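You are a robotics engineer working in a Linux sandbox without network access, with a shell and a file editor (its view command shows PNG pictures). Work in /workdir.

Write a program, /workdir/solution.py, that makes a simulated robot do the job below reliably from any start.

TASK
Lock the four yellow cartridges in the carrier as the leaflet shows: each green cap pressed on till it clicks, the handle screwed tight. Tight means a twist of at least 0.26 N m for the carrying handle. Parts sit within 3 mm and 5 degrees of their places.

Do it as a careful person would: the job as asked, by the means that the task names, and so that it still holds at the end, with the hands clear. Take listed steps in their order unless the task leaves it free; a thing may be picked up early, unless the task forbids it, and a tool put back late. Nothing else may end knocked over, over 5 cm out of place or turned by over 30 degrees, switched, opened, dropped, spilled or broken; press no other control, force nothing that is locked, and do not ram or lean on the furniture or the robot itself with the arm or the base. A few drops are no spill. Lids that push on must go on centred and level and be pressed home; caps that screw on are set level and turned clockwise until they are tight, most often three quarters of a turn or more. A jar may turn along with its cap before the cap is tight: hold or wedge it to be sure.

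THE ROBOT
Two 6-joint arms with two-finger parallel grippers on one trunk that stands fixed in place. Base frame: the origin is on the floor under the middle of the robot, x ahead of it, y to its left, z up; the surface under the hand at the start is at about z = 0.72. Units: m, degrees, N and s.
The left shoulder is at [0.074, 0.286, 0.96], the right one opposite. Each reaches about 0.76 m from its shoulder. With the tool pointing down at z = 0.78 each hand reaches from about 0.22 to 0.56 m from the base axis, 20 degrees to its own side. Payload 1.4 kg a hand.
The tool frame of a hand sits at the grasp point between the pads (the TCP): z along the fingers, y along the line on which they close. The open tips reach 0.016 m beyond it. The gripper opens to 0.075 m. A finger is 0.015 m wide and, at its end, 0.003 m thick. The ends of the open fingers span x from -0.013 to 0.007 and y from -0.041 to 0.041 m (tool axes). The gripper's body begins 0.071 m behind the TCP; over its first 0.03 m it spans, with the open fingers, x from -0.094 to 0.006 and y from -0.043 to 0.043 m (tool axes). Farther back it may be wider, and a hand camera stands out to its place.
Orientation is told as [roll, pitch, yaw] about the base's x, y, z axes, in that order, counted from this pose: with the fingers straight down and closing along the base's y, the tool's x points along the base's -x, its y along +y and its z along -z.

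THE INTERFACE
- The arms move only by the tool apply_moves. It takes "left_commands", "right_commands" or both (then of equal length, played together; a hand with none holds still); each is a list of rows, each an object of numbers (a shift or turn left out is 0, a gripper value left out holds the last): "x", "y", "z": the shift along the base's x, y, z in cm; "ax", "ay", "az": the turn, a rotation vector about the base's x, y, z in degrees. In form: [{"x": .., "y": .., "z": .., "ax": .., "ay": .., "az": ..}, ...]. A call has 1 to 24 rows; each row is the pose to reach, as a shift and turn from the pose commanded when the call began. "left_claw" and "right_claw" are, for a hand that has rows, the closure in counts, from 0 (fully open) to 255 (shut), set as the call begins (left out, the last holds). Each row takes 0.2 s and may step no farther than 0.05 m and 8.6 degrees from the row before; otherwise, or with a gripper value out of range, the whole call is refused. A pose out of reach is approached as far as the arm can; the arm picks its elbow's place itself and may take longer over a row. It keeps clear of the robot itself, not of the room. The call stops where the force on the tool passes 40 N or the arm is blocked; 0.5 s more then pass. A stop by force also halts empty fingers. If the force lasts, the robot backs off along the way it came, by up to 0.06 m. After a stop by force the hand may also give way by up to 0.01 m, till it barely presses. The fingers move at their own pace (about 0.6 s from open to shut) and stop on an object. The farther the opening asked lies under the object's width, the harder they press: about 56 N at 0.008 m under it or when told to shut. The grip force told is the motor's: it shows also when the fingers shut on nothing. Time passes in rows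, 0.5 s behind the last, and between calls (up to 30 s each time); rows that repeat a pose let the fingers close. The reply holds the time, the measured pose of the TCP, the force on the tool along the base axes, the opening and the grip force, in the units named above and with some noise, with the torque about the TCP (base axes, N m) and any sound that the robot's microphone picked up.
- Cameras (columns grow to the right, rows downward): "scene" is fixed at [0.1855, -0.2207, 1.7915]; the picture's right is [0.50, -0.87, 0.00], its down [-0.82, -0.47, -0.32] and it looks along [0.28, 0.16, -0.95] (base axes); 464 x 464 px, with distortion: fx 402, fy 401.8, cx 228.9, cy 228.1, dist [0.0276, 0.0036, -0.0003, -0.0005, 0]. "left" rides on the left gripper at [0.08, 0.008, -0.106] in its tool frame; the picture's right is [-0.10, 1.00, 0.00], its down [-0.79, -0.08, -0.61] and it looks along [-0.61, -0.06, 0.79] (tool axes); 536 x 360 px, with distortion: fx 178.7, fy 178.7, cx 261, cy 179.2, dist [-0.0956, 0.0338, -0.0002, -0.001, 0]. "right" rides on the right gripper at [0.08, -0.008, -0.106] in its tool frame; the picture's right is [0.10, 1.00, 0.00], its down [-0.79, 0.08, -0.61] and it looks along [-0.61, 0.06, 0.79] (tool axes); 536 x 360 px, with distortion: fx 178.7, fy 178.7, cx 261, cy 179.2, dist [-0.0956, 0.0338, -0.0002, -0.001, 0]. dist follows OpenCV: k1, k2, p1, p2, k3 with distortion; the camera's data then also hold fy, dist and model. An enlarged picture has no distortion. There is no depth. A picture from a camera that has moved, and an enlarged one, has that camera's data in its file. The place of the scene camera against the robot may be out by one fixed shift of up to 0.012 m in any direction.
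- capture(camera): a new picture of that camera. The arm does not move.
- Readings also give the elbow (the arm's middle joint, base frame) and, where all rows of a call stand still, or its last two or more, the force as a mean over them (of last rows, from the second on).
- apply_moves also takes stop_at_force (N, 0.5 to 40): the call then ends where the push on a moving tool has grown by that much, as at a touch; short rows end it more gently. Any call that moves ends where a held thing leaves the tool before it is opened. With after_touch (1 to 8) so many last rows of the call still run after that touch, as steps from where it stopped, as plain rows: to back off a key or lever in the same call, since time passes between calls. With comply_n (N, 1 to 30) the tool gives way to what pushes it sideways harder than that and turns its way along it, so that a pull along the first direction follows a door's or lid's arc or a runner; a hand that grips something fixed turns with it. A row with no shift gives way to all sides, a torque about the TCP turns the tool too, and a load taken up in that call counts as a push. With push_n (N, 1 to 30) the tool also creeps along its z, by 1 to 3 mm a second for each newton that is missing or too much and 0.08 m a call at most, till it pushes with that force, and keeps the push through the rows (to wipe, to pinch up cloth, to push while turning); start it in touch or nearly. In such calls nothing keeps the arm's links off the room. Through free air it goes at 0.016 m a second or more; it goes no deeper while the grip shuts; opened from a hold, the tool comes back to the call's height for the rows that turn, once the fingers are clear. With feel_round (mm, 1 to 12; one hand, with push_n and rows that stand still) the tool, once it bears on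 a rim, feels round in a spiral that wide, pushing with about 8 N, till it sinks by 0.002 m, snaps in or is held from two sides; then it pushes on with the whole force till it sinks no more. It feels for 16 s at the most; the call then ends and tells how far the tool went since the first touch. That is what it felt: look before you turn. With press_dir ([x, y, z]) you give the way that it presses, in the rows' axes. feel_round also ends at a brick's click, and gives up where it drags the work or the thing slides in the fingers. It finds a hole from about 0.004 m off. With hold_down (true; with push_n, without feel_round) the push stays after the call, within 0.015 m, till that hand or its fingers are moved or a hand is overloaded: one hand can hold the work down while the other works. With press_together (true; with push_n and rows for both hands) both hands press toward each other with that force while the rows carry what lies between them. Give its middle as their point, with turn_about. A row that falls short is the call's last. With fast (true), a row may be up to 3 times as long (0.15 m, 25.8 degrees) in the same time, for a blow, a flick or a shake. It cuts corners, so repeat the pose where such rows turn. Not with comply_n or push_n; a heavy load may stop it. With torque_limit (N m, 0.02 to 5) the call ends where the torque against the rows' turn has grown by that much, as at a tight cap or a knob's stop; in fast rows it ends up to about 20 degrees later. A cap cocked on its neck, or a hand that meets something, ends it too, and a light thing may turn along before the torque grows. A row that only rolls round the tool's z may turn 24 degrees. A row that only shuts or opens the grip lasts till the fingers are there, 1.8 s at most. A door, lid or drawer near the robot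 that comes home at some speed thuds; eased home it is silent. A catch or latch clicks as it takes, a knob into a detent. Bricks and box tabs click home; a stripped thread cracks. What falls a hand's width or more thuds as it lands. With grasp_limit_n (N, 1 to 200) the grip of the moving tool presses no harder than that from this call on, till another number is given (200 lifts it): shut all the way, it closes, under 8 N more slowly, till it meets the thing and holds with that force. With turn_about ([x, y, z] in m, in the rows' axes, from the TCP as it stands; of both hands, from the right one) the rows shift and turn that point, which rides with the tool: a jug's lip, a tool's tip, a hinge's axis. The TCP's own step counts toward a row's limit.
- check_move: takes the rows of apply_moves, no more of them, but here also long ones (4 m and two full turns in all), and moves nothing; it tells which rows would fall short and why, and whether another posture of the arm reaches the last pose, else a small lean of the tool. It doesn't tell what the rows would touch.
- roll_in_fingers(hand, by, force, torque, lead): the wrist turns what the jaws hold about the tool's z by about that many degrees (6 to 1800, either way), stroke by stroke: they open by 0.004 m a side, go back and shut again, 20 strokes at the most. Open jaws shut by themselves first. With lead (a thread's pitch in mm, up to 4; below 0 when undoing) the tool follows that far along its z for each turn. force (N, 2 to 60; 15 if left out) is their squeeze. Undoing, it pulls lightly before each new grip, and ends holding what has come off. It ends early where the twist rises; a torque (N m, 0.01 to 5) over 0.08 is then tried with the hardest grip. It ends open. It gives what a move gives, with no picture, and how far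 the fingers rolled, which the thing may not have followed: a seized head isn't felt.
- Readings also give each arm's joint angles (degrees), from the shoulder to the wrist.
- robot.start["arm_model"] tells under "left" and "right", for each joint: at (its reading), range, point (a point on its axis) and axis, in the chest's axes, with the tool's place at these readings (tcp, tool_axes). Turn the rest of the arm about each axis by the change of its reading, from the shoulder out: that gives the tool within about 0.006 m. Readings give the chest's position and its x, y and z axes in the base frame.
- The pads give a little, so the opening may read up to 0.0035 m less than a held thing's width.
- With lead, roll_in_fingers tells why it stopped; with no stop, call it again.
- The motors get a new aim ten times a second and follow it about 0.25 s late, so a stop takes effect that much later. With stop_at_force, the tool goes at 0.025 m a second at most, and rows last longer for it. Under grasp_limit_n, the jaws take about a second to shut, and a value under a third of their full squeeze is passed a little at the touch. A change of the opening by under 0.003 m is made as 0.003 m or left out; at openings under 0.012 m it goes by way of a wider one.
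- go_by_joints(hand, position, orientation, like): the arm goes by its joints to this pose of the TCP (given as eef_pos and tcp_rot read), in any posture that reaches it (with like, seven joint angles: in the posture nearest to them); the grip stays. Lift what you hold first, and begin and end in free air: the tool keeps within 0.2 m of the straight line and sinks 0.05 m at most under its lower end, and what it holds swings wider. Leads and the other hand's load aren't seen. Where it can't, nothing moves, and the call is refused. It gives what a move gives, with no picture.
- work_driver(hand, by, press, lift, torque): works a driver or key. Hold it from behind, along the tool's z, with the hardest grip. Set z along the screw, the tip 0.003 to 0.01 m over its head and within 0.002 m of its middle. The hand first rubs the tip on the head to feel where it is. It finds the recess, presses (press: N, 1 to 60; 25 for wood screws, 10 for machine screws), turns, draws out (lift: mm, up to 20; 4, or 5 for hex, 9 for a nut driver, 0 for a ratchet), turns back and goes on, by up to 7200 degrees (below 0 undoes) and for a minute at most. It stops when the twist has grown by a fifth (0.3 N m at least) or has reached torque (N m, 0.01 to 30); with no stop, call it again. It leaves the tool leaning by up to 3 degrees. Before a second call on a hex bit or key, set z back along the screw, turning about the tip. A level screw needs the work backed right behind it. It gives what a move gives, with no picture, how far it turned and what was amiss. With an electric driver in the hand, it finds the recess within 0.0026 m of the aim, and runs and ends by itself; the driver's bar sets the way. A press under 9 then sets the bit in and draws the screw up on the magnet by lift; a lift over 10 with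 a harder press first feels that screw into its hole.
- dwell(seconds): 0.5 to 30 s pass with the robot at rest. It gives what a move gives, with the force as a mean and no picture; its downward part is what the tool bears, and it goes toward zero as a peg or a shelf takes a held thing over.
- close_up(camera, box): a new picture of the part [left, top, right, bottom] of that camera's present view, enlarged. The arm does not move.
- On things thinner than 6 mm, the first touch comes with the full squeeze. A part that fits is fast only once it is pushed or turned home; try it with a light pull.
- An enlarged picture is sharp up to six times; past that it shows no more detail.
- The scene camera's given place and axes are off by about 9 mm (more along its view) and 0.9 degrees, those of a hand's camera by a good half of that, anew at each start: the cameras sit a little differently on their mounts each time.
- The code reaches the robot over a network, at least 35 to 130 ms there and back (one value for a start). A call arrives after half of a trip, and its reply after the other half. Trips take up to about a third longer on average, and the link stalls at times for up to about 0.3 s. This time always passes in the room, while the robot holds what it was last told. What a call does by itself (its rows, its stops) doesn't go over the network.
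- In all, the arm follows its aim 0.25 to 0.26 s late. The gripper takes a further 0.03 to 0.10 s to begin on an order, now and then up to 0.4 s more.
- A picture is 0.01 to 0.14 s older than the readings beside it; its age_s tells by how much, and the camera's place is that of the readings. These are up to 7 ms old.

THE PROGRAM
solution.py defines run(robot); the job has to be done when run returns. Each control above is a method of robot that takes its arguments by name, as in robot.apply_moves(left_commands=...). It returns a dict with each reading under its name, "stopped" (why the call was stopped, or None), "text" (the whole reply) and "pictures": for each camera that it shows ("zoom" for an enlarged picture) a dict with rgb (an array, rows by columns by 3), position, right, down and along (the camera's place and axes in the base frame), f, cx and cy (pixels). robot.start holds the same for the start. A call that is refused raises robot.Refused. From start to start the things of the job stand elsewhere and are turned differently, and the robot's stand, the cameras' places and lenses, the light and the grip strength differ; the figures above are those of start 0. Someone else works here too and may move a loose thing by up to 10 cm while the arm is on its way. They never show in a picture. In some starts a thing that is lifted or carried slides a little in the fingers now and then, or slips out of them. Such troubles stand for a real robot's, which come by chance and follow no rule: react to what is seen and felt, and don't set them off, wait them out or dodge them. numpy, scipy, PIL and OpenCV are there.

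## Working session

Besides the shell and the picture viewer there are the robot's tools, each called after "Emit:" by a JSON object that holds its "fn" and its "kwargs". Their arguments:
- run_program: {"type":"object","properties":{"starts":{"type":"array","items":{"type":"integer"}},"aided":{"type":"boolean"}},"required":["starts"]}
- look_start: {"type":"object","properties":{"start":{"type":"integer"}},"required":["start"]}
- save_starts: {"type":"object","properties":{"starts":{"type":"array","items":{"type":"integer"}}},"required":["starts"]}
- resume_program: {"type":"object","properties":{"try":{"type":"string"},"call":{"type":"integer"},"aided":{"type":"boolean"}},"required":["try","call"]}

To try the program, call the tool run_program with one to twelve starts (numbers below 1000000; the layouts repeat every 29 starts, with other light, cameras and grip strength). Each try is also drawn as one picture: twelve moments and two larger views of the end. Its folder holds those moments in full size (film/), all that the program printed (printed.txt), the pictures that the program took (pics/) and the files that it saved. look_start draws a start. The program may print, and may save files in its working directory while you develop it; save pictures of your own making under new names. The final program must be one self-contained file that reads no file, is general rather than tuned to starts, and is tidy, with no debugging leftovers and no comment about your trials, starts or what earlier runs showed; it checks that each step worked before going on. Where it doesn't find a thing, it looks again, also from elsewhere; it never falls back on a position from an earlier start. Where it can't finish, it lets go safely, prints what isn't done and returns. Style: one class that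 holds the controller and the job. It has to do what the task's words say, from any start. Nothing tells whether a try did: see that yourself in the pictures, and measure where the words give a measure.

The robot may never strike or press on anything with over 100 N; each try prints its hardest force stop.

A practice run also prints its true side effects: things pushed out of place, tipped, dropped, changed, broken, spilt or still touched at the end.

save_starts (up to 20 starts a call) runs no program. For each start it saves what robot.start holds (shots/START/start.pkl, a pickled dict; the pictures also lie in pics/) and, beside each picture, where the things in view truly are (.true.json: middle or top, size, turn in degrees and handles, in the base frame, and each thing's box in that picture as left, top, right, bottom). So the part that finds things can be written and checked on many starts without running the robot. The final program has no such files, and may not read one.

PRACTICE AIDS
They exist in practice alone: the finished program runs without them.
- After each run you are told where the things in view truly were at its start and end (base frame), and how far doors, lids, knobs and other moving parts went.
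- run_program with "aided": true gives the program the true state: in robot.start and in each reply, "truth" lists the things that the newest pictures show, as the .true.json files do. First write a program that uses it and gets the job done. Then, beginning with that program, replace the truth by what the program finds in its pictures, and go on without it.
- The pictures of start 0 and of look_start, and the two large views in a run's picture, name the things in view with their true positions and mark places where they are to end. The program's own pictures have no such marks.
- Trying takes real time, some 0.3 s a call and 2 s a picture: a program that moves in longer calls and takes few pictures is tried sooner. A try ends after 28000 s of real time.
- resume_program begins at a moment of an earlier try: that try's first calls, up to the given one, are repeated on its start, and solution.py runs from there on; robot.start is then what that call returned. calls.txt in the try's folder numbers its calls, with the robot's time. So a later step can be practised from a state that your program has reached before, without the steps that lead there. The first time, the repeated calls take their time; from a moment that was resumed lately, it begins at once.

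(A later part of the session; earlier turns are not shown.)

```bash
cd /workdir; cut -c1-210 runs/032_start0/log.txt | grep -v -E "^   #[0-9]+ t[0-9]+ (sink|sunk)" | sed -n 1,400p | awk 'length>0' | head -230
```

```text
  #26 t43 rivals cartridge ['m0.73 f5606 ax[ 1. -0.]', 'm0.76 f5620 ax[-1.  0.]']
  #26 t43 rivals handle ['m0.66 f638 ax[-1.  0.]', 'm0.55 f480 ax[ 0.5 -0.8]', 'm0.49 f439 ax[0.5 0.8]']
  #31 t60 rivals cartridge ['m0.77 f2392 ax[-1. -0.]', 'm0.79 f2340 ax[1. 0.]']
SURVEY []
saved at0031 cpu 9
#31 t60 PLAN cartridge at[396.2 359.9 820.2] left cost 0.5 w65 tilt 50 -> seat[499.2  -1.1 741.9] lean 0
  #34 t64 look cartridge m0.79 p0.97 err[-1.9  1.4  1.3] true[-63.  398.   -0.5] tilt 0.1/0 yaw -105.0 BAD cartridge 0.39/44/p0.60
  #37 t66 look cartridge m0.78 p0.97 err[-2.6  1.3  1.4] true[-63.  398.   -0.5] tilt 0.1/0 yaw -105.0 BAD cartridge 0.39/39/p0.57
  #40 t69 at grasp miss[0.6 0.2 0.1]
  #44 t73 look cartridge m0.89 p0.98 err[-1.8  1.6  1.1] true[-61.  399.   45.5] tilt 1.1/1 yaw -105.0 hand[106.    0.2  87.8]
  #47 t78 look cartridge m0.82 p0.95 err[-0.3  2.4  0.7] true[41.  40.  49.5] tilt 5.1/5 yaw 140.0 hand[106.2   0.2  87. ] BAD handle 0.41/17/p0.55
   #56 t94 press at[-1.3 -0.5  3. ] lean[0.4 0.6] F[-4.   2.6  6.5]
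   #57 t95 press at[-1.8 -1.4  3.2] lean[0.3 0.5] F[-9.3  2.6  9.3]
  #62 t100 look cartridge m0.78 p0.94 err[-0.9 -0.8 -0.5] true[41.  41.   8.5] tilt 0.4/1 yaw 140.0
#62 t100 SEATED cartridge err[-1.4 -0.6 -1.1] true[41.  41.   8.5] tilt 0.1/1 yaw 140.0
saved at0062 cpu 13
#62 t100 PLAN cartridge at[327.1 141.8 820.3] right cost 0.5 w65 tilt 50 -> seat[500.6 -80.9 742. ] lean 0
  #66 t108 look cartridge m0.65 p0.93 err[-0.7  0.3  1.2] true[-132.   182.    -0.5] tilt 0.1/0 yaw 93.0
  #72 t112 look cartridge m0.78 p0.93 err[-0.4  1.5  1.2] true[-132.   182.    -0.5] tilt 0.1/0 yaw 93.0
  #74 t115 at grasp miss[ 0.3  0.3 -0. ]
  #78 t118 look cartridge m0.73 p0.94 err[-0.9  2.   1.3] true[-129.   183.    37.5] tilt 0.2/0 yaw 92.0 hand[105.8   0.5  88.1]
  #81 t123 look cartridge m0.80 p0.96 err[0.2 4.7 2. ] true[ 45.  -51.   51.5] tilt 4.6/5 yaw 123.0 hand[105.5   0.2  88.1]
   #94 t142 press at[-1.6  2.7 12.1] lean[ 0.1 -0.8] F[ 0.1 -0.3  7.6]
   #95 t144 press at[-1.2  2.5 11.3] lean[ 0.2 -0.3] F[-2.8 -0.6 10. ]
   #96 t145 press at[-0.9  1.4  5.8] lean[ 0.2 -0.2] F[-3.8 -0.3 12.1]
   #97 t146 press at[-0.3  4.4  6.3] lean[-0.1 -0.6] F[ 1.1  1.2 19. ]
   #98 t147 press at[-1.5  5.2  6.4] lean[ 0.1 -0.8] F[-3.2 -0.1 20.3]
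   #99 t148 press at[-6.   4.2  2.4] lean[ 0.9 -0.6] F[-6.4  0.9 23.6]
   #100 t150 press at[-5.7  4.9  1.8] lean[ 0.8 -0.8] F[ 0.6  1.2 30.7]
  #105 t156 look cartridge m0.53 p0.91 err[0.  0.3 0.2] true[ 40.  -40.    8.5] tilt 0.5/0 yaw 124.0 BAD cartridge 0.33/15/p0.56
#105 t156 SEATED cartridge err[-0. -0. -1.] true[ 40.  -40.    8.5] tilt 0.1/0 yaw 124.0
saved at0105 cpu 17
#105 t156 PLAN cartridge at[543.6 333.9 820.5] left cost 0.1 w65 tilt 30 -> seat[419.9  -2.3 741.9] lean 0
  #109 t163 look cartridge m0.81 p0.96 err[-2.   1.9  1.4] true[ 85.  373.   -0.5] tilt 0.1/0 yaw -17.0
  #114 t167 look cartridge m0.79 p0.97 err[-2.5  1.6  1.4] true[ 85.  373.   -0.5] tilt 0.2/0 yaw -17.0
  #116 t169 at grasp miss[ 1.  -0.8 -0.4]
  #120 t173 look cartridge m0.55 p0.97 err[-2.8  2.5  0.8] true[ 89.  371.   35.5] tilt 0.5/0 yaw -18.0 hand[ 75.9  -0.1 126.9]
  #123 t176 look cartridge m0.46 p0.96 err[-1.   0.4  1.6] true[-45.   48.   50.5] tilt 5.7/5 yaw -53.0 hand[ 75.3   0.  127.1]
   #135 t195 press at[-2.   0.9 12.6] lean[ 0.1 -0. ] F[-4.4  4.   5.8]
   #136 t197 press at[-1.5  1.7 12.8] lean[0.2 0. ] F[-2.4  3.3  9.3]
   #137 t198 press at[-2.3  1.5 11.2] lean[ 0.2 -0.2] F[ 0.4 -0.4 13.8]
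   #138 t199 press at[-5.6  4.5  2.3] lean[ 1.  -0.8] F[ 0.9 -1.1 18.6]
   #139 t200 press at[-7.1  6.   0.4] lean[ 1.2 -0.8] F[ 3.7 -1.5 25.1]
  #144 t206 look cartridge m0.56 p0.93 err[-0.1  0.4 -1. ] true[-40.   40.    8.5] tilt 0.2/0 yaw -52.0
#144 t206 SEATED cartridge err[-0.1 -0.1 -1.2] true[-40.   40.    8.5] tilt 0.1/0 yaw -52.0
saved at0144 cpu 22
#144 t206 PLAN cartridge at[711.9 207.2 752.4] left cost 4.1 w65 tilt 50 -> seat[420.5 -81.6 742.2] lean 0
  #147 t211 look cartridge m0.55 p0.53 err[-30.1   3.7  -1.4] true[271.  247.  -76.5] tilt 90.2/90 yaw 90.0
  #152 t215 look cartridge m0.09 p0.49 err[-30.    3.7  -1.4] true[271.  247.  -76.5] tilt 90.2/90 yaw 90.0
  #153 t216 at grasp miss[ 0.4 -1.  -0.1]
  #157 t220 look cartridge m0.19 p0.62 err[-28.9   3.7   0.1] true[269.  247.  -46.5] tilt 90.1/90 yaw 90.0 hand[-76.2  -0.   64.2]
  #161 t230 look cartridge m0.38 p0.98 err[-2.7  0.3 27.6] true[-44.  -48.   23.5] tilt 5.4/174 yaw -32.0 hand[-76.3  -0.   64.5] BAD handle 0.20/10/p0.78
  #161 t230 RECONSIDERED cartridge 0.38->0.68 err[-1.5  0.9 26.9] true[-44.  -48.   23.5] tilt 6.2/174 yaw -32.0
  #161 t230 RECONSIDERED cartridge 0.68->0.93 err[-1.2  0.3 28.3] true[-44.  -48.   23.5] tilt 6.6/174 yaw -32.0
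  #173 t257 PECK aim[0. 0.] touched[ 3.1 -1.2] h30.3
  #189 t288 PECK aim[-0.2  0. ] touched[1.9 0.2] h29.7
  #192 t290 look cartridge m0.57 p0.97 err[ 1.1  0.5 27.7] true[-49.  -42.    9.5] tilt 6.4/176 yaw -31.0 hand[-73.   -0.3  68. ]
  #192 t290 RECONSIDERED cartridge 0.57->0.83 err[ 1.3  0.6 27.7] true[-49.  -42.    9.5] tilt 5.9/176 yaw -31.0
  #204 t316 PECK aim[0. 0.] touched[ 3.6 -2.2] h29.7
  #220 t346 PECK aim[0. 0.] touched[2.2 0.3] h29.7
  #223 t349 look cartridge m0.55 p0.97 err[ 1.8  0.7 27.4] true[-50.  -43.   13.5] tilt 6.0/177 yaw -31.0 hand[-72.7   0.   68.3]
  #223 t349 RECONSIDERED cartridge 0.55->0.73 err[ 3.   1.5 27.1] true[-50.  -43.   13.5] tilt 6.6/177 yaw -31.0
  #237 t378 PECK aim[0. 0.] touched[ 4.4 -3.3] h28.8
  #252 t408 PECK aim[0. 0.] touched[ 2.  -0.5] h29.0
  #255 t410 look cartridge m0.50 p0.96 err[ 2.7  1.3 26.9] true[-51.  -43.   13.5] tilt 4.2/179 yaw -31.0 hand[-73.5   0.9  67.9]
#255 t410 SETBACK the cartridge doesn't go into its seat
  #258 t413 look cartridge m0.23 p0.97 err[ 2.6  2.3 28. ] true[-51.  -43.   45.5] tilt 4.3/179 yaw -31.0 hand[-73.6   0.9  67.9]
  #263 t428 look cartridge m0.53 p0.96 err[-2.2 -3.7 25.9] true[-38.  343.    2.5] tilt 1.6/177 yaw -127.0 hand[-73.    0.3  68.3]
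  #263 t428 RECONSIDERED cartridge 0.53->0.71 err[-3.9 -1.1 25. ] true[-38.  343.    2.5] tilt 3.2/177 yaw -127.0
   !! #269 {'heard': 'thud'}
  #271 t438 look cartridge m0.10 p0.54 err[ 21.1 -52.9  62.6] true[-61.  395.  -62.5] tilt 0.0/90 yaw -159.0
  #277 t464 rivals cartridge ['m0.55 f3115 ax[-0.3  0.9]', 'm0.80 f3304 ax[ 0.3 -0.9]']
#277 t464 SEARCH lost []
#277 t464 PLAN cartridge at[396.8 362.4 768. ] left cost 2.8 w65 tilt 70 -> seat[421.  -83.8 742.4] lean 0
  #280 t468 look cartridge m0.87 p0.92 err[-1.5 -0.3  0.1] true[-60.  396.  -62.5] tilt 90.0/90 yaw -159.0 BAD carrier 0.00/8/p0.04
  #283 t470 look cartridge m0.91 p0.93 err[-1.6  0.9  0.1] true[-60.  396.  -62.5] tilt 89.8/90 yaw -159.0
  #284 t472 at grasp miss[-0.2 -0.2 -0.5]
  #287 t475 look cartridge m0.82 p0.93 err[-1.4 -0.5 -0.6] true[-62.  397.  -28.5] tilt 90.5/91 yaw -159.0 hand[93.8  0.1 33.8]
  #290 t482 look cartridge m0.77 p0.97 err[ 1.2  1.5 -0.3] true[-48.  -49.   57.5] tilt 4.3/5 yaw -98.0 hand[94.1  0.  33.7] BAD carrier 0.15/10/p0.53
   #299 t496 press at[ 1.8  1.1 11.2] lean[-0.8 -0.6] F[-0.8 -2.9  7.7]
   #300 t498 press at[ 0.4  1.6 10.2] lean[-0.4 -0.6] F[-0.5  5.9 11. ]
   #301 t499 press at[ 1.4  2.  10.3] lean[-0.4 -0.6] F[-2.2 -2.2 17. ]
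   #302 t500 press at[-0.4  2.3  3.1] lean[ 0.6 -0.9] F[ 0.4  1.1 16.6]
   #303 t502 press at[-1.5  4.  -0.6] lean[ 0.6 -1.1] F[-1.5  3.5 22.7]
   !! #305 {'left hand out of reach, approached as far as the arm can': "row 1 (row 1: the arm can't take that pose from this posture; short by 0.0 m and 4.0 degrees)"}
  #308 t509 look cartridge m0.81 p0.94 err[0.2 0.4 0.4] true[-40.  -40.    8.5] tilt 0.5/0 yaw -97.0
#308 t509 SEATED cartridge err[ 0.2 -0.2 -1.1] true[-40.  -40.    8.5] tilt 0.1/0 yaw -97.0
saved at0308 cpu 35
#308 t509 PLAN yoke plate at[ 492.1 -377.6  754.4] right cost 0.9 w30 tilt 30 -> seat[459.6 -42.8 914.8] lean 0
  #313 t517 look yoke plate m0.99 p0.98 err[ 0.8 -1.   1.5] true[  30. -335.   12.] tilt 0.1/0 yaw -90.0 BAD handle 0.39/67/p0.74
  #318 t520 look yoke plate m0.99 p0.98 err[ 1.4 -0.4  1.4] true[  30. -335.   12.] tilt 0.1/0 yaw -90.0 BAD handle 0.43/63/p0.72
  #319 t522 at grasp miss[-1.   0.4  2.3]
  #323 t524 look yoke plate m0.97 p0.98 err[ 2.  -0.2  0.6] true[  30. -336.   48.] tilt 0.2/0 yaw -90.0 hand[ 9.8 -0.4 25. ]
  #326 t529 look yoke plate m0.97 p0.98 err[-0.2  0.7 -0.4] true[ -7.  -1. 235.] tilt 0.7/1 yaw -90.0 hand[ 9.8 -0.3 25. ]
  #334 t538 PECK aim[0. 0.] touched[-0.3  0.9] h36.5
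  #352 t556 look yoke plate m0.82 p0.98 err[ 0.1  0.4 -0.1] true[  0.   0. 180.] tilt 0.3/0 yaw -89.0 BAD carrier 0.30/8/p0.42 BAD handle 0.33/24/p0.75
#352 t556 SEATED yoke plate err[-0.   0.1 -0. ] true[  0.   0. 180.] tilt 0.1/0 yaw -89.0
saved at0352 cpu 38
#352 t556 PLAN cap at[ 474.7 -241.6  744.2] right cost 1.7 w23 tilt 20 -> seat[420.7 -83.1 924. ] lean 0
  #355 t564 look cap m1.00 p0.96 err[ 1.7 -0.3  0.3] true[  13. -199.    0.] tilt 0.0/0 yaw 24.0 BAD handle 0.38/68/p0.77
  #359 t567 look cap m0.98 p0.94 err[ 1.4 -0.7  0.3] true[  13. -199.    0.] tilt 0.0/0 yaw 24.0 BAD handle 0.29/59/p0.76
  #364 t572 at grasp miss[ 0.5 -0.5 -0.6]
  #368 t574 look cap m1.00 p0.95 err[ 1.1 -0.4  0.7] true[  11. -200.   34.] tilt 1.2/1 yaw 25.0 hand[ 4.5 -0.1 22.1] BAD handle 0.25/59/p0.53
  #371 t577 look cap m0.95 p0.99 err[0.1 0.6 0.5] true[-44. -44. 218.] tilt 0.3/1 yaw 51.0 hand[ 4.6 -0.1 21.8]
   #379 t586 press at[0.5 0.6 2.4] lean[-0.3  0.1] F[-4.1 -3.2  5.2]
   #380 t587 press at[0.4 0.8 2.5] lean[-0.3  0.1] F[-4.6 -2.8  8.4]
   #381 t588 press at[0.3 1.2 3.1] lean[-0.3  0. ] F[-5.8 -5.3 12.1]
   !! #382 {'heard': 'snap'}
   #382 t589 press at[-0.5  0.3  2.5] lean[-0.   0.1] F[-0.9 -0.2 17.5]
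  #387 t594 look cap m0.60 p1.00 err[-0.2  0.5  0.4] true[-40. -40. 189.] tilt 0.2/0 yaw 52.0
#387 t594 SEATED cap err[ 0.2 -0.1  0. ] true[-40. -40. 189.] tilt 0.1/0 yaw 52.0
saved at0387 cpu 45
#387 t594 PLAN cap at[ 338.6 -233.3  743.9] right cost 2.0 w23 tilt 25 -> seat[419.7  -2.4 923.9] lean 0
  #391 t600 look cap m0.97 p0.92 err[ 1.1 -1.  -0.1] true[-123. -190.    0.] tilt 0.0/0 yaw -143.0 BAD cap 0.38/21/p0.75
  #395 t603 look cap m1.00 p0.92 err[ 0.9 -1.  -0.1] true[-123. -190.    0.] tilt 0.0/0 yaw -143.0 BAD handle 0.00/8/p0.70
  #397 t605 at grasp miss[ 0.2  0.9 -0.1]
  #401 t607 look cap m0.95 p0.95 err[ 1.1 -0.5 -0.5] true[-120. -190.   40.] tilt 0.4/0 yaw -143.0 hand[ 6.3 -0.4 22.2] BAD cap 0.24/21/p0.75 BAD handle 0.41/75/p0.69
  #404 t611 look cap m0.95 p0.96 err[0.  0.2 0.6] true[-44.  37. 216.] tilt 0.8/0 yaw -137.0 hand[ 6.3 -0.3 21.8]
   #413 t621 press at[-0.8  0.3  1.9] lean[-0.   0.1] F[-5.5 -3.4  3.1]
   #414 t622 press at[ 0.5 -1.1  2.4] lean[-0.1 -0.1] F[-6.9 -5.3  5.8]
   #415 t623 press at[-0.1  0.   3.2] lean[-0.2 -0. ] F[ 1.7  1.4 13.8]
   #416 t625 press at[-0.5 -1.4  3.1] lean[0.1 0.2] F[-6.3 -5.7 14.2]
   !! #417 {'heard': 'snap'}
   #417 t626 press at[-2.1 -1.5  1. ] lean[0.4 0.6] F[ 1.9  0.6 21.8]
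  #422 t630 look cap m0.69 p0.99 err[-0.6  0.5  0.3] true[-40.  40. 189.] tilt 0.2/0 yaw -137.0
#422 t630 SEATED cap err[-0.3 -0.  -0.1] true[-40.  40. 189.] tilt 0.1/0 yaw -137.0
saved at0422 cpu 50
#422 t630 PLAN cap at[ 600.  -329.9  744.7] right cost 2.2 w23 tilt 30 -> seat[500.3 -81.7 924.1] lean 0
  #426 t637 look cap m0.95 p0.93 err[ 1.4 -1.   0.7] true[ 138. -288.    0.] tilt 0.1/0 yaw -9.0
  #431 t640 look cap m1.00 p0.91 err[ 1.  -1.1  0.7] true[ 138. -288.    0.] tilt 0.1/0 yaw -9.0
  #435 t644 at grasp miss[0.2 0.6 0.2]
  #439 t647 look cap m0.27 p0.94 err[ 0.8 -0.9  0.3] true[ 137. -289.   32.] tilt 1.1/1 yaw -10.0 hand[ 6.2 -0.1 21.9]
  #442 t650 look cap m0.95 p0.94 err[-0.4  0.7  1. ] true[ 40. -40. 213.] tilt 0.8/0 yaw 15.0 hand[ 6.2 -0.1 21.4]
   #451 t660 press at[0.8 0.8 3. ] lean[-0.6 -0.1] F[7.9 3.4 7.8]
   #452 t662 press at[0.2 0.9 3.5] lean[-0.6 -0.1] F[ 5.2  2.2 11.3]
   #453 t663 press at[-0.4 -1.1  3.6] lean[-0.3  0.1] F[ 2.4  2.1 14.9]
   !! #454 {'heard': 'snap'}
   #454 t664 press at[-0.5 -2.3  2.7] lean[-0.2  0.2] F[-5.6 -2.5 14.5]
  #459 t669 look cap m0.81 p1.00 err[0.2 0.3 0.2] true[ 40. -40. 189.] tilt 0.3/0 yaw 15.0
#459 t669 SEATED cap err[0.2 0.5 0.1] true[ 40. -40. 189.] tilt 0.1/0 yaw 15.0
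saved at0459 cpu 54
#459 t669 PLAN cap at[ 447.5 -159.6  744. ] right cost 3.0 w23 tilt 40 -> seat[499.2  -1.4 924. ] lean 0
  #463 t674 look cap m1.00 p0.96 err[ 0.5 -0.7 -0. ] true[ -14. -117.    0.] tilt 0.1/0 yaw 76.0
  #466 t676 look cap m0.81 p0.95 err[ 0.3 -0.1  0. ] true[ -14. -117.    0.] tilt 0.1/0 yaw 76.0 BAD carrier 0.38/151/p0.75 BAD handle 0.43/30/p0.86
  #467 t678 at grasp miss[0.8 0.4 0.1]
  #471 t680 look cap m0.57 p0.92 err[ 1.2  0.2 -1. ] true[ -16. -118.   34.] tilt 0.7/1 yaw 70.0 hand[ 9.2  0.3 20.5]
  #474 t685 look cap m0.93 p0.90 err[ 0.5  1.1 -0.3] true[ 35.  39. 220.] tilt 0.9/1 yaw 16.0 hand[ 9.1  0.3 20.4]
   #482 t694 press at[-0.5 -2.6  0.5] lean[0.1 0.5] F[-0.4 -1.2  5.9]
   #483 t696 press at[-0.6 -2.   1.4] lean[0.  0.4] F[ 0.  -0.6 10.3]
   #484 t697 press at[-1.2 -2.5  1.4] lean[0.1 0.5] F[-0.6  0.3 15.3]
   !! #485 {'stopped': 'stopped in row 4 (right hand): the arm was blocked; the commanded pose is now the measured one'}
   #485 t699 press at[ 7.1  3.3 11.9] lean[-2.3 -1. ] F[1.1 0.7 0.5]
  #492 t705 look cap m0.07 p0.38 err[25.7 17.4  3.9] true[ 15.  22. 185.] tilt 0.1/0 yaw 13.0
#492 t705 SEATED cap err[25.7 17.4  4. ] true[ 15.  22. 185.] tilt 0.1/0 yaw 13.0
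saved at0492 cpu 57
#492 t705 PLAN handle at[ 545.2 -250.6  747.1] right cost 5.4 w58 tilt 70 -> seat[458.8 -41.8 946. ] lean 0
  #496 t710 look handle m0.51 p0.74 err[ 3.1 -0.5 -0.9] true[  83.  -208.   -11.5] tilt 102.0/103 yaw -92.0
  #501 t714 look handle m0.40 p0.70 err[ 2.4  0.6 -0.9] true[  83.  -208.   -11.5] tilt 102.1/103 yaw -92.0
  #503 t716 at grasp miss[-0.1  0.3 -0.6]
  #507 t719 look handle m0.36 p0.70 err[ 0.9 -0.2 -0.8] true[  82.  -208.    21.5] tilt 101.6/102 yaw -93.0 hand[-38.5  -0.   27.5]
  #507 t719 RECONSIDERED handle 0.36->0.58 err[ 2.9 -0.4  1. ] true[  82.  -208.    21.5] tilt 97.3/102 yaw -93.0
  #511 t726 look handle m0.42 p0.87 err[ 0.9  0.1 -2.1] true[ -5.   -1.  235.5] tilt 0.7/5 yaw -171.0 hand[-39.9  -0.2  28.7]
  #511 t726 RECONSIDERED handle 0.42->0.75 err[ 1.   0.6 -2.1] true[ -5.   -1.  235.5] tilt 4.9/5 yaw -171.0
  #524 t739 look handle m0.65 p0.78 err[ 0.4  0.6 -0.2] true[  0.    0.  210.5] tilt 0.1/0 yaw -172.0 BAD carrier 0.14/7/p0.32
#524 t739 SEATED handle err[-0.1  0.3  0.5] true[  0.    0.  210.5] tilt 0.1/0 yaw -172.0
saved at0524 cpu 60
  #528 t747 look handle m0.86 p0.92 err[ 0.   0.4 -0. ] true[  0.    0.  210.5] tilt 0.1/0 yaw -172.0
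  #531 t749 look handle m0.93 p0.95 err[ 0.6  0.5 -0.2] true[  0.    0.  210.5] tilt 0.1/0 yaw -172.0
  #532 t751 at grasp miss[ 1.3  1.1 -0.1]
  #534 t756 stroke w20.2 T0.15 F[-5.5, 1.1, 0.0]  err[ 0.6  0.5 -0.2] true[  0.    0.  210.5] tilt 0.1/0 yaw 111.0 car [-90.0]
  #537 t760 look
  #543 t770 stroke w57.1 T0.11 F[-3.7, 1.6, -1.7]  err[-0.1  0.3 -0.8] true[  0.    0.  210.5] tilt 0.1/0 yaw 22.0 car [-90.0]
  #546 t775 look
  #552 t785 stroke w20.2 T0.2 F[-0.1, -0.2, -1.9]  err[-0.1  0.3 -1.1] true[  0.    0.  210.5] tilt 0.1/0 yaw -67.0 car [-90.0]
  #555 t789 look
  #560 t800 stroke w57.1 T0.19 F[-9.2, 4.1, 0.5]  err[-0.1  0.3 -0.6] true[  0.    0.  209.5] tilt 0.1/0 yaw -157.0 car [-90.0]
  #563 t804 look
  #565 t811 stroke w20.4 T0.36 F[-1.1, 1.4, 0.3]  err[-0.1  0.3 -0.6] true[  0.    0.  209.5] tilt 0.1/0 yaw 113.0 car [-90.0]
  #568 t815 look
  #572 t823 stroke w57.4 T0.16 F[5.2, -4.6, 0.2]  err[-0.1  0.3 -0.9] true[  0.    0.  209.5] tilt 0.1/0 yaw 23.0 car [-90.0]
  #575 t828 look
  #580 t837 stroke w20.2 T0.21 F[-8.9, 4.7, -0.5]  err[-0.1  0.3 -0.1] true[  0.    0.  208.5] tilt 0.1/0 yaw -67.0 car [-90.0]
  #583 t842 look
  #587 t852 stroke w57.1 T0.15 F[-4.5, 1.9, -0.2]  err[-0.1  0.3 -0.3] true[  0.    0.  208.5] tilt 0.1/0 yaw -157.0 car [-90.0]
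  #590 t856 look
  #596 t867 stroke w20.4 T0.11 F[-3.7, 1.9, -5.4]  err[-0.1  0.2 -1.2] true[  0.    0.  208.5] tilt 0.1/0 yaw 114.0 car [-90.0]
  #599 t871 look
  #603 t879 stroke w57.4 T-0.03 F[-4.0, 2.0, -0.1]  err[-0.1  0.2 -0.2] true[  0.    0.  207.5] tilt 0.1/0 yaw 24.0 car [-90.0]
  #606 t883 look
  #609 t892 stroke w20.2 T-0.07 F[-10.7, 7.0, 0.0]  err[-0.1  0.2 -0.6] true[  0.    0.  207.5] tilt 0.1/0 yaw -66.0 car [-90.0]
  #612 t896 look
  #615 t904 stroke w57.4 T0.1 F[-2.9, -0.1, -3.8]  err[-0.1  0.3 -0.9] true[  0.    0.  207.5] tilt 0.1/0 yaw -156.0 car [-90.0]
  #618 t908 look
  #621 t916 stroke w20.2 T0.15 F[-6.7, 2.6, 0.1]  err[-0.1  0.2 -0.3] true[  0.    0.  206.5] tilt 0.1/0 yaw 114.0 car [-90.0]
  #624 t921 look
  #629 t931 stroke w57.4 T0.1 F[0.5, -0.2, -1.0]  err[-0.1  0.2 -0.5] true[  0.    0.  206.5] tilt 0.1/0 yaw 25.0 car [-90.0]
  #632 t935 look
  #635 t943 stroke w20.2 T0.16 F[-2.9, 1.5, -0.1]  err[-0.   0.2 -0.8] true[  0.    0.  206.5] tilt 0.1/0 yaw -65.0 car [-90.0]
  #638 t947 look
  #641 t956 stroke w57.4 T0.06 F[-3.7, 2.0, -0.3]  err[-0.   0.3 -0.9] true[  0.    0.  206.5] tilt 0.1/0 yaw -155.0 car [-90.0]
  #644 t960 look
   !! #650 {'stopped': 'stopped in row 7 (left hand): the torque grew by the amount asked; the commanded pose is now the measured one'}
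   !! #652 {'stopped': 'stopped in row 13 (left hand): the torque grew by the amount asked; the commanded pose is now the measured one'}
  #652 t977 tighten w20.7 T0.09 F[-0.7, 1.4, 0.0] stopped in row 13 (left hand): the torque grew by the amount err[-0.   0.3 -0.1] true[  0.    0.  205.5] tilt 0.1/0 yaw 172.0 car [-90.0]
  #653 t978 stroke w20.7 T0.02 F[-5.5, 8.2, 0.3] stopped in row 7 (left hand): the torque grew by the amount  err[-0.   0.3 -0.1] true[  0.    0.  205.5] tilt 0.1/0 yaw 172.0 car [-90.0]
  #657 t980 look handle m0.92 p0.86 err[-0.   0.3  0.1] true[  0.    0.  205.5] tilt 0.2/0 yaw 172.0
saved end cpu 67
```

View /workdir/runs/032_start0/film.png

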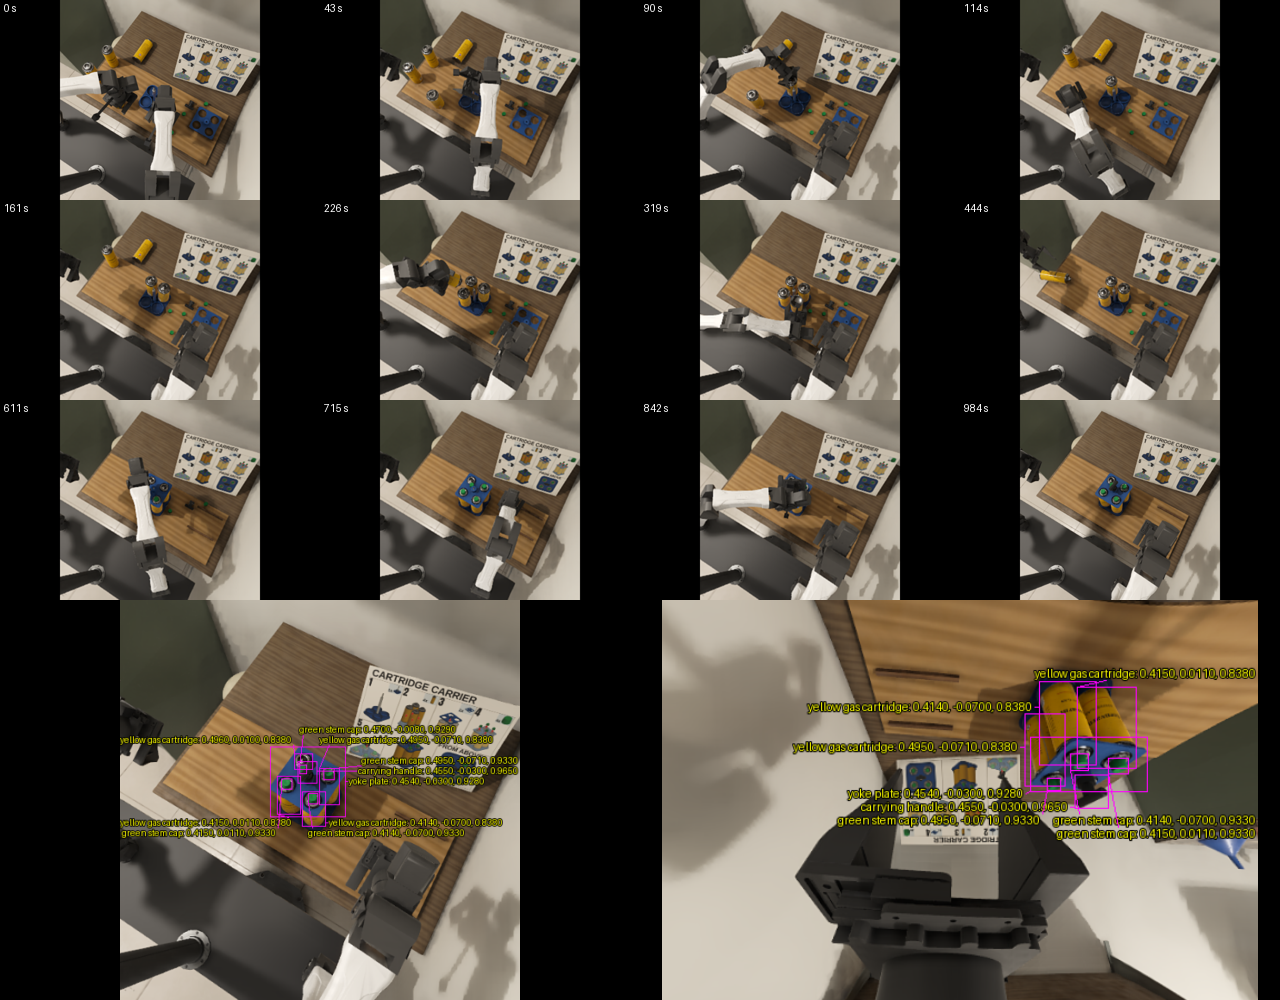

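```bash
cd /workdir; cut -c1-230 runs/032_start8/log.txt | grep -v -E "^   #[0-9]+ t[0-9]+ (sink|sunk)" | awk '/PLAN yoke/{f=1} f' | head -120; echo; awk '/#474/{f=1} f' runs/032_start0/log.txt | head -22 | cut -c1-200
```

```text
#170 t245 PLAN yoke plate at[ 377.5 -321.9  753.3] right cost 0.8 w30 tilt 20 -> seat[348.5  15.7 914.7] lean 0
  #175 t254 look yoke plate m0.97 p0.98 err[-1.3 -2.3  0.6] true[  30. -335.   12.] tilt 0.1/0 yaw -90.0 BAD handle 0.20/35/p0.57
  #178 t256 look yoke plate m0.94 p0.98 err[-1.4 -1.9  0.6] true[  30. -335.   12.] tilt 0.0/0 yaw -90.0 BAD handle 0.28/36/p0.56
  #180 t259 at grasp miss[-0.2  0.5  0.1]
  #184 t262 look yoke plate m0.98 p0.97 err[-2.  -1.5  0.6] true[  33. -334.   50.] tilt 0.1/0 yaw -91.0 hand[ 5.7 -0.4 21. ]
  #188 t269 look yoke plate m0.94 p0.97 err[ 0.  -1.3 -0.1] true[  2.   2. 232.] tilt 0.5/0 yaw 0.0 hand[ 6.  -0.6 21. ]
  #203 t286 look yoke plate m0.79 p0.94 err[ 0.8 -1.1  0.4] true[ -1.   1. 180.] tilt 0.4/0 yaw 0.0 BAD carrier 0.34/11/p0.62
#203 t286 SEATED yoke plate err[ 0.9 -0.8 -0. ] true[ -1.   1. 180.] tilt 0.1/0 yaw 0.0
saved at0203 cpu 35
#203 t286 PLAN cap at[ 347.7 -211.3  743.9] right cost 1.6 w23 tilt 15 -> seat[308.9 -26.2 923.7] lean 0
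  #206 t296 look cap m0.97 p0.94 err[-0.8 -0.1  0.2] true[   0. -225.    0.] tilt 0.1/0 yaw 145.0 BAD handle 0.31/49/p0.60
  #211 t299 look cap m0.98 p0.89 err[-0.6 -0.3  0.2] true[   0. -225.    0.] tilt 0.1/0 yaw 145.0 BAD handle 0.25/53/p0.56
  #212 t301 at grasp miss[-1.  -0.5  0.8]
  #216 t303 look cap m1.00 p0.94 err[-1.1 -0.6 -0.3] true[   0. -225.   37.] tilt 0.4/0 yaw 144.0 hand[ 2.2 -0.2 24.4]
  #219 t307 look cap m0.95 p1.00 err[-0.1  0.3 -0.3] true[-40. -42. 219.] tilt 0.6/0 yaw 169.0 hand[ 2.4 -0.1 24.1]
   #227 t317 press at[ 0.4 -0.3  1.5] lean[-0.4  0.1] F[-1.9 -1.7  5.5]
   #228 t318 press at[-0.3  0.8  1.8] lean[-0.3 -0.1] F[ 3.   2.9 11.5]
   !! #229 {'heard': 'snap'}
   #229 t319 press at[-0.   0.6  0.6] lean[-0.3 -0.1] F[ 0.  1. 14.]
  #234 t323 look cap m0.58 p1.00 err[-0.4  0.3  0.1] true[-40. -40. 189.] tilt 0.3/0 yaw 169.0
#234 t323 SEATED cap err[-0.2  0.3  0. ] true[-40. -40. 189.] tilt 0.1/0 yaw 169.0
saved at0234 cpu 43
#234 t323 PLAN cap at[ 262.7 -165.9  743.7] left cost 1.7 w23 tilt 15 -> seat[308.2  54.6 923.6] lean 0
  #239 t336 look cap m0.92 p0.93 err[-0.9  0.1 -0. ] true[ -85. -180.    0.] tilt 0.0/0 yaw 38.0 BAD handle 0.45/56/p0.74
  #244 t340 look cap m1.00 p0.94 err[-0.7 -0.2 -0. ] true[ -85. -180.    0.] tilt 0.0/0 yaw 38.0 BAD handle 0.38/52/p0.71
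  #246 t343 at grasp miss[-0.4 -0.8 -0.4]
  #250 t345 look cap m1.00 p0.95 err[-0.6 -0.9 -0.5] true[ -85. -179.   33.] tilt 0.2/1 yaw 43.0 hand[ 4.5  0.1 23.3]
  #253 t350 look cap m0.79 p1.00 err[ 0.3 -0.5 -0.3] true[-42.  43. 216.] tilt 0.7/0 yaw 73.0 hand[ 4.7  0.3 23. ]
   #260 t358 press at[ 0.2 -0.6  0.1] lean[0.2 0.1] F[-2.   1.7  4.9]
   #261 t359 press at[ 1.1 -0.5 -0.1] lean[-0.   0.2] F[-2.  -0.2  9.4]
   #262 t360 press at[ 1.5  0.2 -0.3] lean[-0.3  0.1] F[-1.2  0.4 12.4]
   #263 t361 press at[ 2.9 -0.2 -0.5] lean[-0.5  0.1] F[ 2.5 -2.6 18. ]
   #264 t362 press at[ 2.8 -0.8 -0.9] lean[-0.5 -0.1] F[-0.2 -0.5 20.2]
   #265 t363 press at[ 1.5  1.2 -3.1] lean[-0.1 -0.4] F[ 0.6 -0.9 23.3]
   #266 t364 press at[ 0.1 -0.1 -5.9] lean[ 0.1 -0.7] F[ 2.9 -3.8 28.9]
   #267 t365 press at[ 1.1  1.9 -6.2] lean[ 0.2 -0.8] F[ 0.1 -0.5 31.8]
#268 t370 SETBACK the cap doesn't click
  #271 t371 look cap m0.74 p1.00 err[ 0.4 -0.3 -0.8] true[-41.  45. 233.] tilt 2.0/2 yaw 73.0 hand[ 4.7  0.4 22.8]
  #274 t375 look cap m1.00 p0.95 err[-0.   0.2 -0.2] true[ 71. 287.  29.] tilt 0.4/1 yaw 113.0 hand[ 4.8  0.3 22.6]
  #284 t385 look cap m0.98 p0.91 err[-0.4 -0.4  0.3] true[ 73. 285.   0.] tilt 0.0/0 yaw 113.0
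#284 t385 PLAN cap at[420.3 299.2 744. ] left cost 1.5 w23 tilt 15 -> seat[307.7  54.9 923.6] lean 0
  #288 t390 look cap m0.97 p0.90 err[-0.2  0.5  0.3] true[ 73. 285.   0.] tilt 0.0/0 yaw 113.0
  #291 t392 look cap m1.00 p0.91 err[-0.7  0.2  0.4] true[ 73. 285.   0.] tilt 0.0/0 yaw 113.0
  #292 t394 at grasp miss[-1.2 -0.4  0.1]
  #296 t396 look cap m1.00 p0.95 err[ 0.7  0.  -0.2] true[ 73. 286.  35.] tilt 0.1/0 yaw 113.0 hand[ 2.2  0.  23.8]
  #299 t400 look cap m0.65 p1.00 err[ 0.5 -0.4 -0.3] true[-40.  41. 220.] tilt 1.4/1 yaw 72.0 hand[ 2.4  0.1 23.7]
   #306 t409 press at[ 0.1 -1.   0.8] lean[-0.4  0.1] F[ 4.6 -2.5  9. ]
   #307 t410 press at[ 0.6 -0.8  0.6] lean[-0.6  0.3] F[ 3.6 -4.7 13.6]
   #308 t411 press at[ 1.  -0.3  0.2] lean[-0.7  0. ] F[-1.  -0.1 15.6]
   !! #309 {'heard': 'snap'}
   #309 t412 press at[ 0.5  0.2 -0.8] lean[-0.5 -0.2] F[-2.   2.5 17.7]
  #314 t416 look cap m0.31 p1.00 err[-0.1 -0.3 -0.5] true[-40.  41. 189.] tilt 0.2/0 yaw 72.0
#314 t416 SEATED cap err[-0.  -0.7 -0.1] true[-40.  41. 189.] tilt 0.2/0 yaw 72.0
saved at0314 cpu 56
#314 t416 PLAN cap at[ 388.8 -100.   743.6] right cost 2.7 w23 tilt 35 -> seat[387.8  54.6 923.6] lean 0
  #319 t425 look cap m0.88 p0.96 err[-0.4 -0.8 -0.1] true[  41. -114.    0.] tilt 0.0/0 yaw -126.0 BAD handle 0.00/16/p0.69
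  #323 t428 look cap m0.78 p0.96 err[-0.  -1.3 -0.1] true[  41. -114.    0.] tilt 0.0/0 yaw -126.0 BAD handle 0.06/17/p0.79
  #325 t431 at grasp miss[0.7 0.4 0.5]
  #329 t433 look cap m0.58 p0.92 err[-0.9 -0.5 -0.3] true[  43. -115.   35.] tilt 0.2/2 yaw -119.0 hand[ 8.1 -0.2 21.4]
  #332 t438 look cap m0.84 p0.91 err[ 0.3  0.2 -0.1] true[ 40.  39. 214.] tilt 0.6/3 yaw -164.0 hand[ 8.3 -0.3 21.3]
   #340 t448 press at[ 0.7 -0.2  0.7] lean[-0.2  0. ] F[-4.4 -2.9  5.8]
   #341 t450 press at[0.5 0.5 1.2] lean[-0.1  0.1] F[ 3.1  2.6 10.2]
   #342 t451 press at[-0.4  0.4  0.6] lean[0.  0.3] F[ 0.6  0.  14.7]
   !! #343 {'heard': 'snap'}
   #343 t453 press at[-2.3  0.8 -1.6] lean[0.1 0.3] F[ 1.5  2.  17.7]
  #348 t458 look cap m1.00 p0.96 err[ 0.7  0.1 -0.5] true[ 39.  40. 189.] tilt 0.2/0 yaw -162.0
#348 t458 SEATED cap err[ 0.9  0.2 -0.1] true[ 39.  40. 189.] tilt 0.2/0 yaw -162.0
saved at0348 cpu 60
#348 t458 PLAN cap at[ 170.6 -268.1  743.6] right cost 3.2 w23 tilt 25 -> seat[387.3 -25.9 923.8] lean 0
  #352 t464 look cap m0.93 p0.97 err[-2.4  1.  -0. ] true[-176. -283.    0.] tilt 0.0/0 yaw -92.0
  #355 t466 look cap m1.00 p0.97 err[-1.   0.7 -0. ] true[-176. -283.    0.] tilt 0.0/0 yaw -92.0 BAD handle 0.08/13/p0.19
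  #358 t469 at grasp miss[-1.6 -0.  -1.3]
  #362 t472 look cap m1.00 p0.87 err[-0.8  1.  -0.9] true[-174. -284.   40.] tilt 0.2/1 yaw -93.0 hand[-6.   0.1 21.2] BAD handle 0.33/24/p0.72
  #365 t476 look cap m0.86 p1.00 err[-0.  -1.1 -2.4] true[ 37. -42. 224.] tilt 2.1/1 yaw -167.0 hand[-5.3  0.3 21.6] BAD handle 0.43/21/p0.48
   #373 t486 press at[ 0.4  0.9 -0.1] lean[0.  0.1] F[1.6 0.7 7.7]
   #374 t488 press at[-0.4  2.5  0.7] lean[-0.1 -0.2] F[ 6.8  1.  11.8]
   #375 t489 press at[-0.4  1.3  1. ] lean[ 0.4 -0.2] F[-4.3 -0.8 13.7]
   !! #376 {'heard': 'snap'}
   #376 t490 press at[-1.4  3.1  0.9] lean[ 0.6 -0.4] F[-1.5 -0.4 17.3]
  #381 t495 look cap m0.04 p1.00 err[-0.7 -0.6 -0. ] true[ 40. -39. 189.] tilt 0.2/0 yaw -169.0
#381 t495 SEATED cap err[-0.4 -1.1  0.1] true[ 40. -39. 189.] tilt 0.1/0 yaw -169.0
saved at0381 cpu 63
#381 t495 PLAN handle at[ 467.8 -172.4  746. ] left cost 4.3 w58 tilt 60 -> seat[348.7  14.  945.7] lean 0
  #386 t506 look handle m0.36 p0.59 err[-1.4 -3.  -1.5] true[ 121.  -186.   -11.5] tilt 103.1/103 yaw 178.0
#386 t506 SETBACK the handle isn't where it was
  #387 t506 rivals handle ['m0.38 f153 ax[-0.8 -0.5]', 'm0.45 f256 ax[0. 1.]', 'm0.39 f62 ax[ 0.8 -0.5]']
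  #387 t506 rivals handle ['m0.11 f5 ax[-0.3  0.9]', 'm0.59 f297 ax[ 0.5 -0.8]', 'm0.22 f14 ax[-0.6 -0.7]']
  #387 t506 look
#387 t506 SETBACK no handle can be grasped
  #388 t506 look
#388 t506 SETBACK no handle can be grasped
saved end cpu 83

  #474 t685 look cap m0.93 p0.90 err[ 0.5  1.1 -0.3] true[ 35.  39. 220.] tilt 0.9/1 yaw 16.0 hand[ 9.1  0.3 20.4]
   #478 t690 sink at[-0.7 -1.5  5.9] lean[0.2 0.4] F[ 0.  -0.3  0. ]
   #479 t691 sink at[-1.  -0.7  0.7] lean[0.  0.3] F[0.1 0.9 1.3]
   #480 t692 sink at[-0.8 -0.8 -0.6] lean[-0.1  0.2] F[0.9 0.3 1. ]
   #481 t693 sunk at[-0.1 -1.5  0.4] lean[-0.1  0.1] F[4.2 2.8 3.9]
   #482 t694 press at[-0.5 -2.6  0.5] lean[0.1 0.5] F[-0.4 -1.2  5.9]
   #483 t696 press at[-0.6 -2.   1.4] lean[0.  0.4] F[ 0.  -0.6 10.3]
   #484 t697 press at[-1.2 -2.5  1.4] lean[0.1 0.5] F[-0.6  0.3 15.3]
   !! #485 {'stopped': 'stopped in row 4 (right hand): the arm was blocked; the commanded pose is now the measured one'}
   #485 t699 press at[ 7.1  3.3 11.9] lean[-2.3 -1. ] F[1.1 0.7 0.5]
  #492 t705 look cap m0.07 p0.38 err[25.7 17.4  3.9] true[ 15.  22. 185.] tilt 0.1/0 yaw 13.0
#492 t705 SEATED cap err[25.7 17.4  4. ] true[ 15.  22. 185.] tilt 0.1/0 yaw 13.0
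saved at0492 cpu 57
#492 t705 PLAN handle at[ 545.2 -250.6  747.1] right cost 5.4 w58 tilt 70 -> seat[458.8 -41.8 946. ] lean 0
  #496 t710 look handle m0.51 p0.74 err[ 3.1 -0.5 -0.9] true[  83.  -208.   -11.5] tilt 102.0/103 yaw -92.0
  #501 t714 look handle m0.40 p0.70 err[ 2.4  0.6 -0.9] true[  83.  -208.   -11.5] tilt 102.1/103 yaw -92.0
  #503 t716 at grasp miss[-0.1  0.3 -0.6]
  #507 t719 look handle m0.36 p0.70 err[ 0.9 -0.2 -0.8] true[  82.  -208.    21.5] tilt 101.6/102 yaw -93.0 hand[-38.5  -0.   27.5]
  #507 t719 RECONSIDERED handle 0.36->0.58 err[ 2.9 -0.4  1. ] true[  82.  -208.    21.5] tilt 97.3/102 yaw -93.0
  #511 t726 look handle m0.42 p0.87 err[ 0.9  0.1 -2.1] true[ -5.   -1.  235.5] tilt 0.7/5 yaw -171.0 hand[-39.9  -0.2  28.7]
  #511 t726 RECONSIDERED handle 0.42->0.75 err[ 1.   0.6 -2.1] true[ -5.   -1.  235.5] tilt 4.9/5 yaw -171.0
   #515 t731 sink at[0.6 0.1 3.3] lean[0.1 0.1] F[-0.2  0.4  0.9]
```

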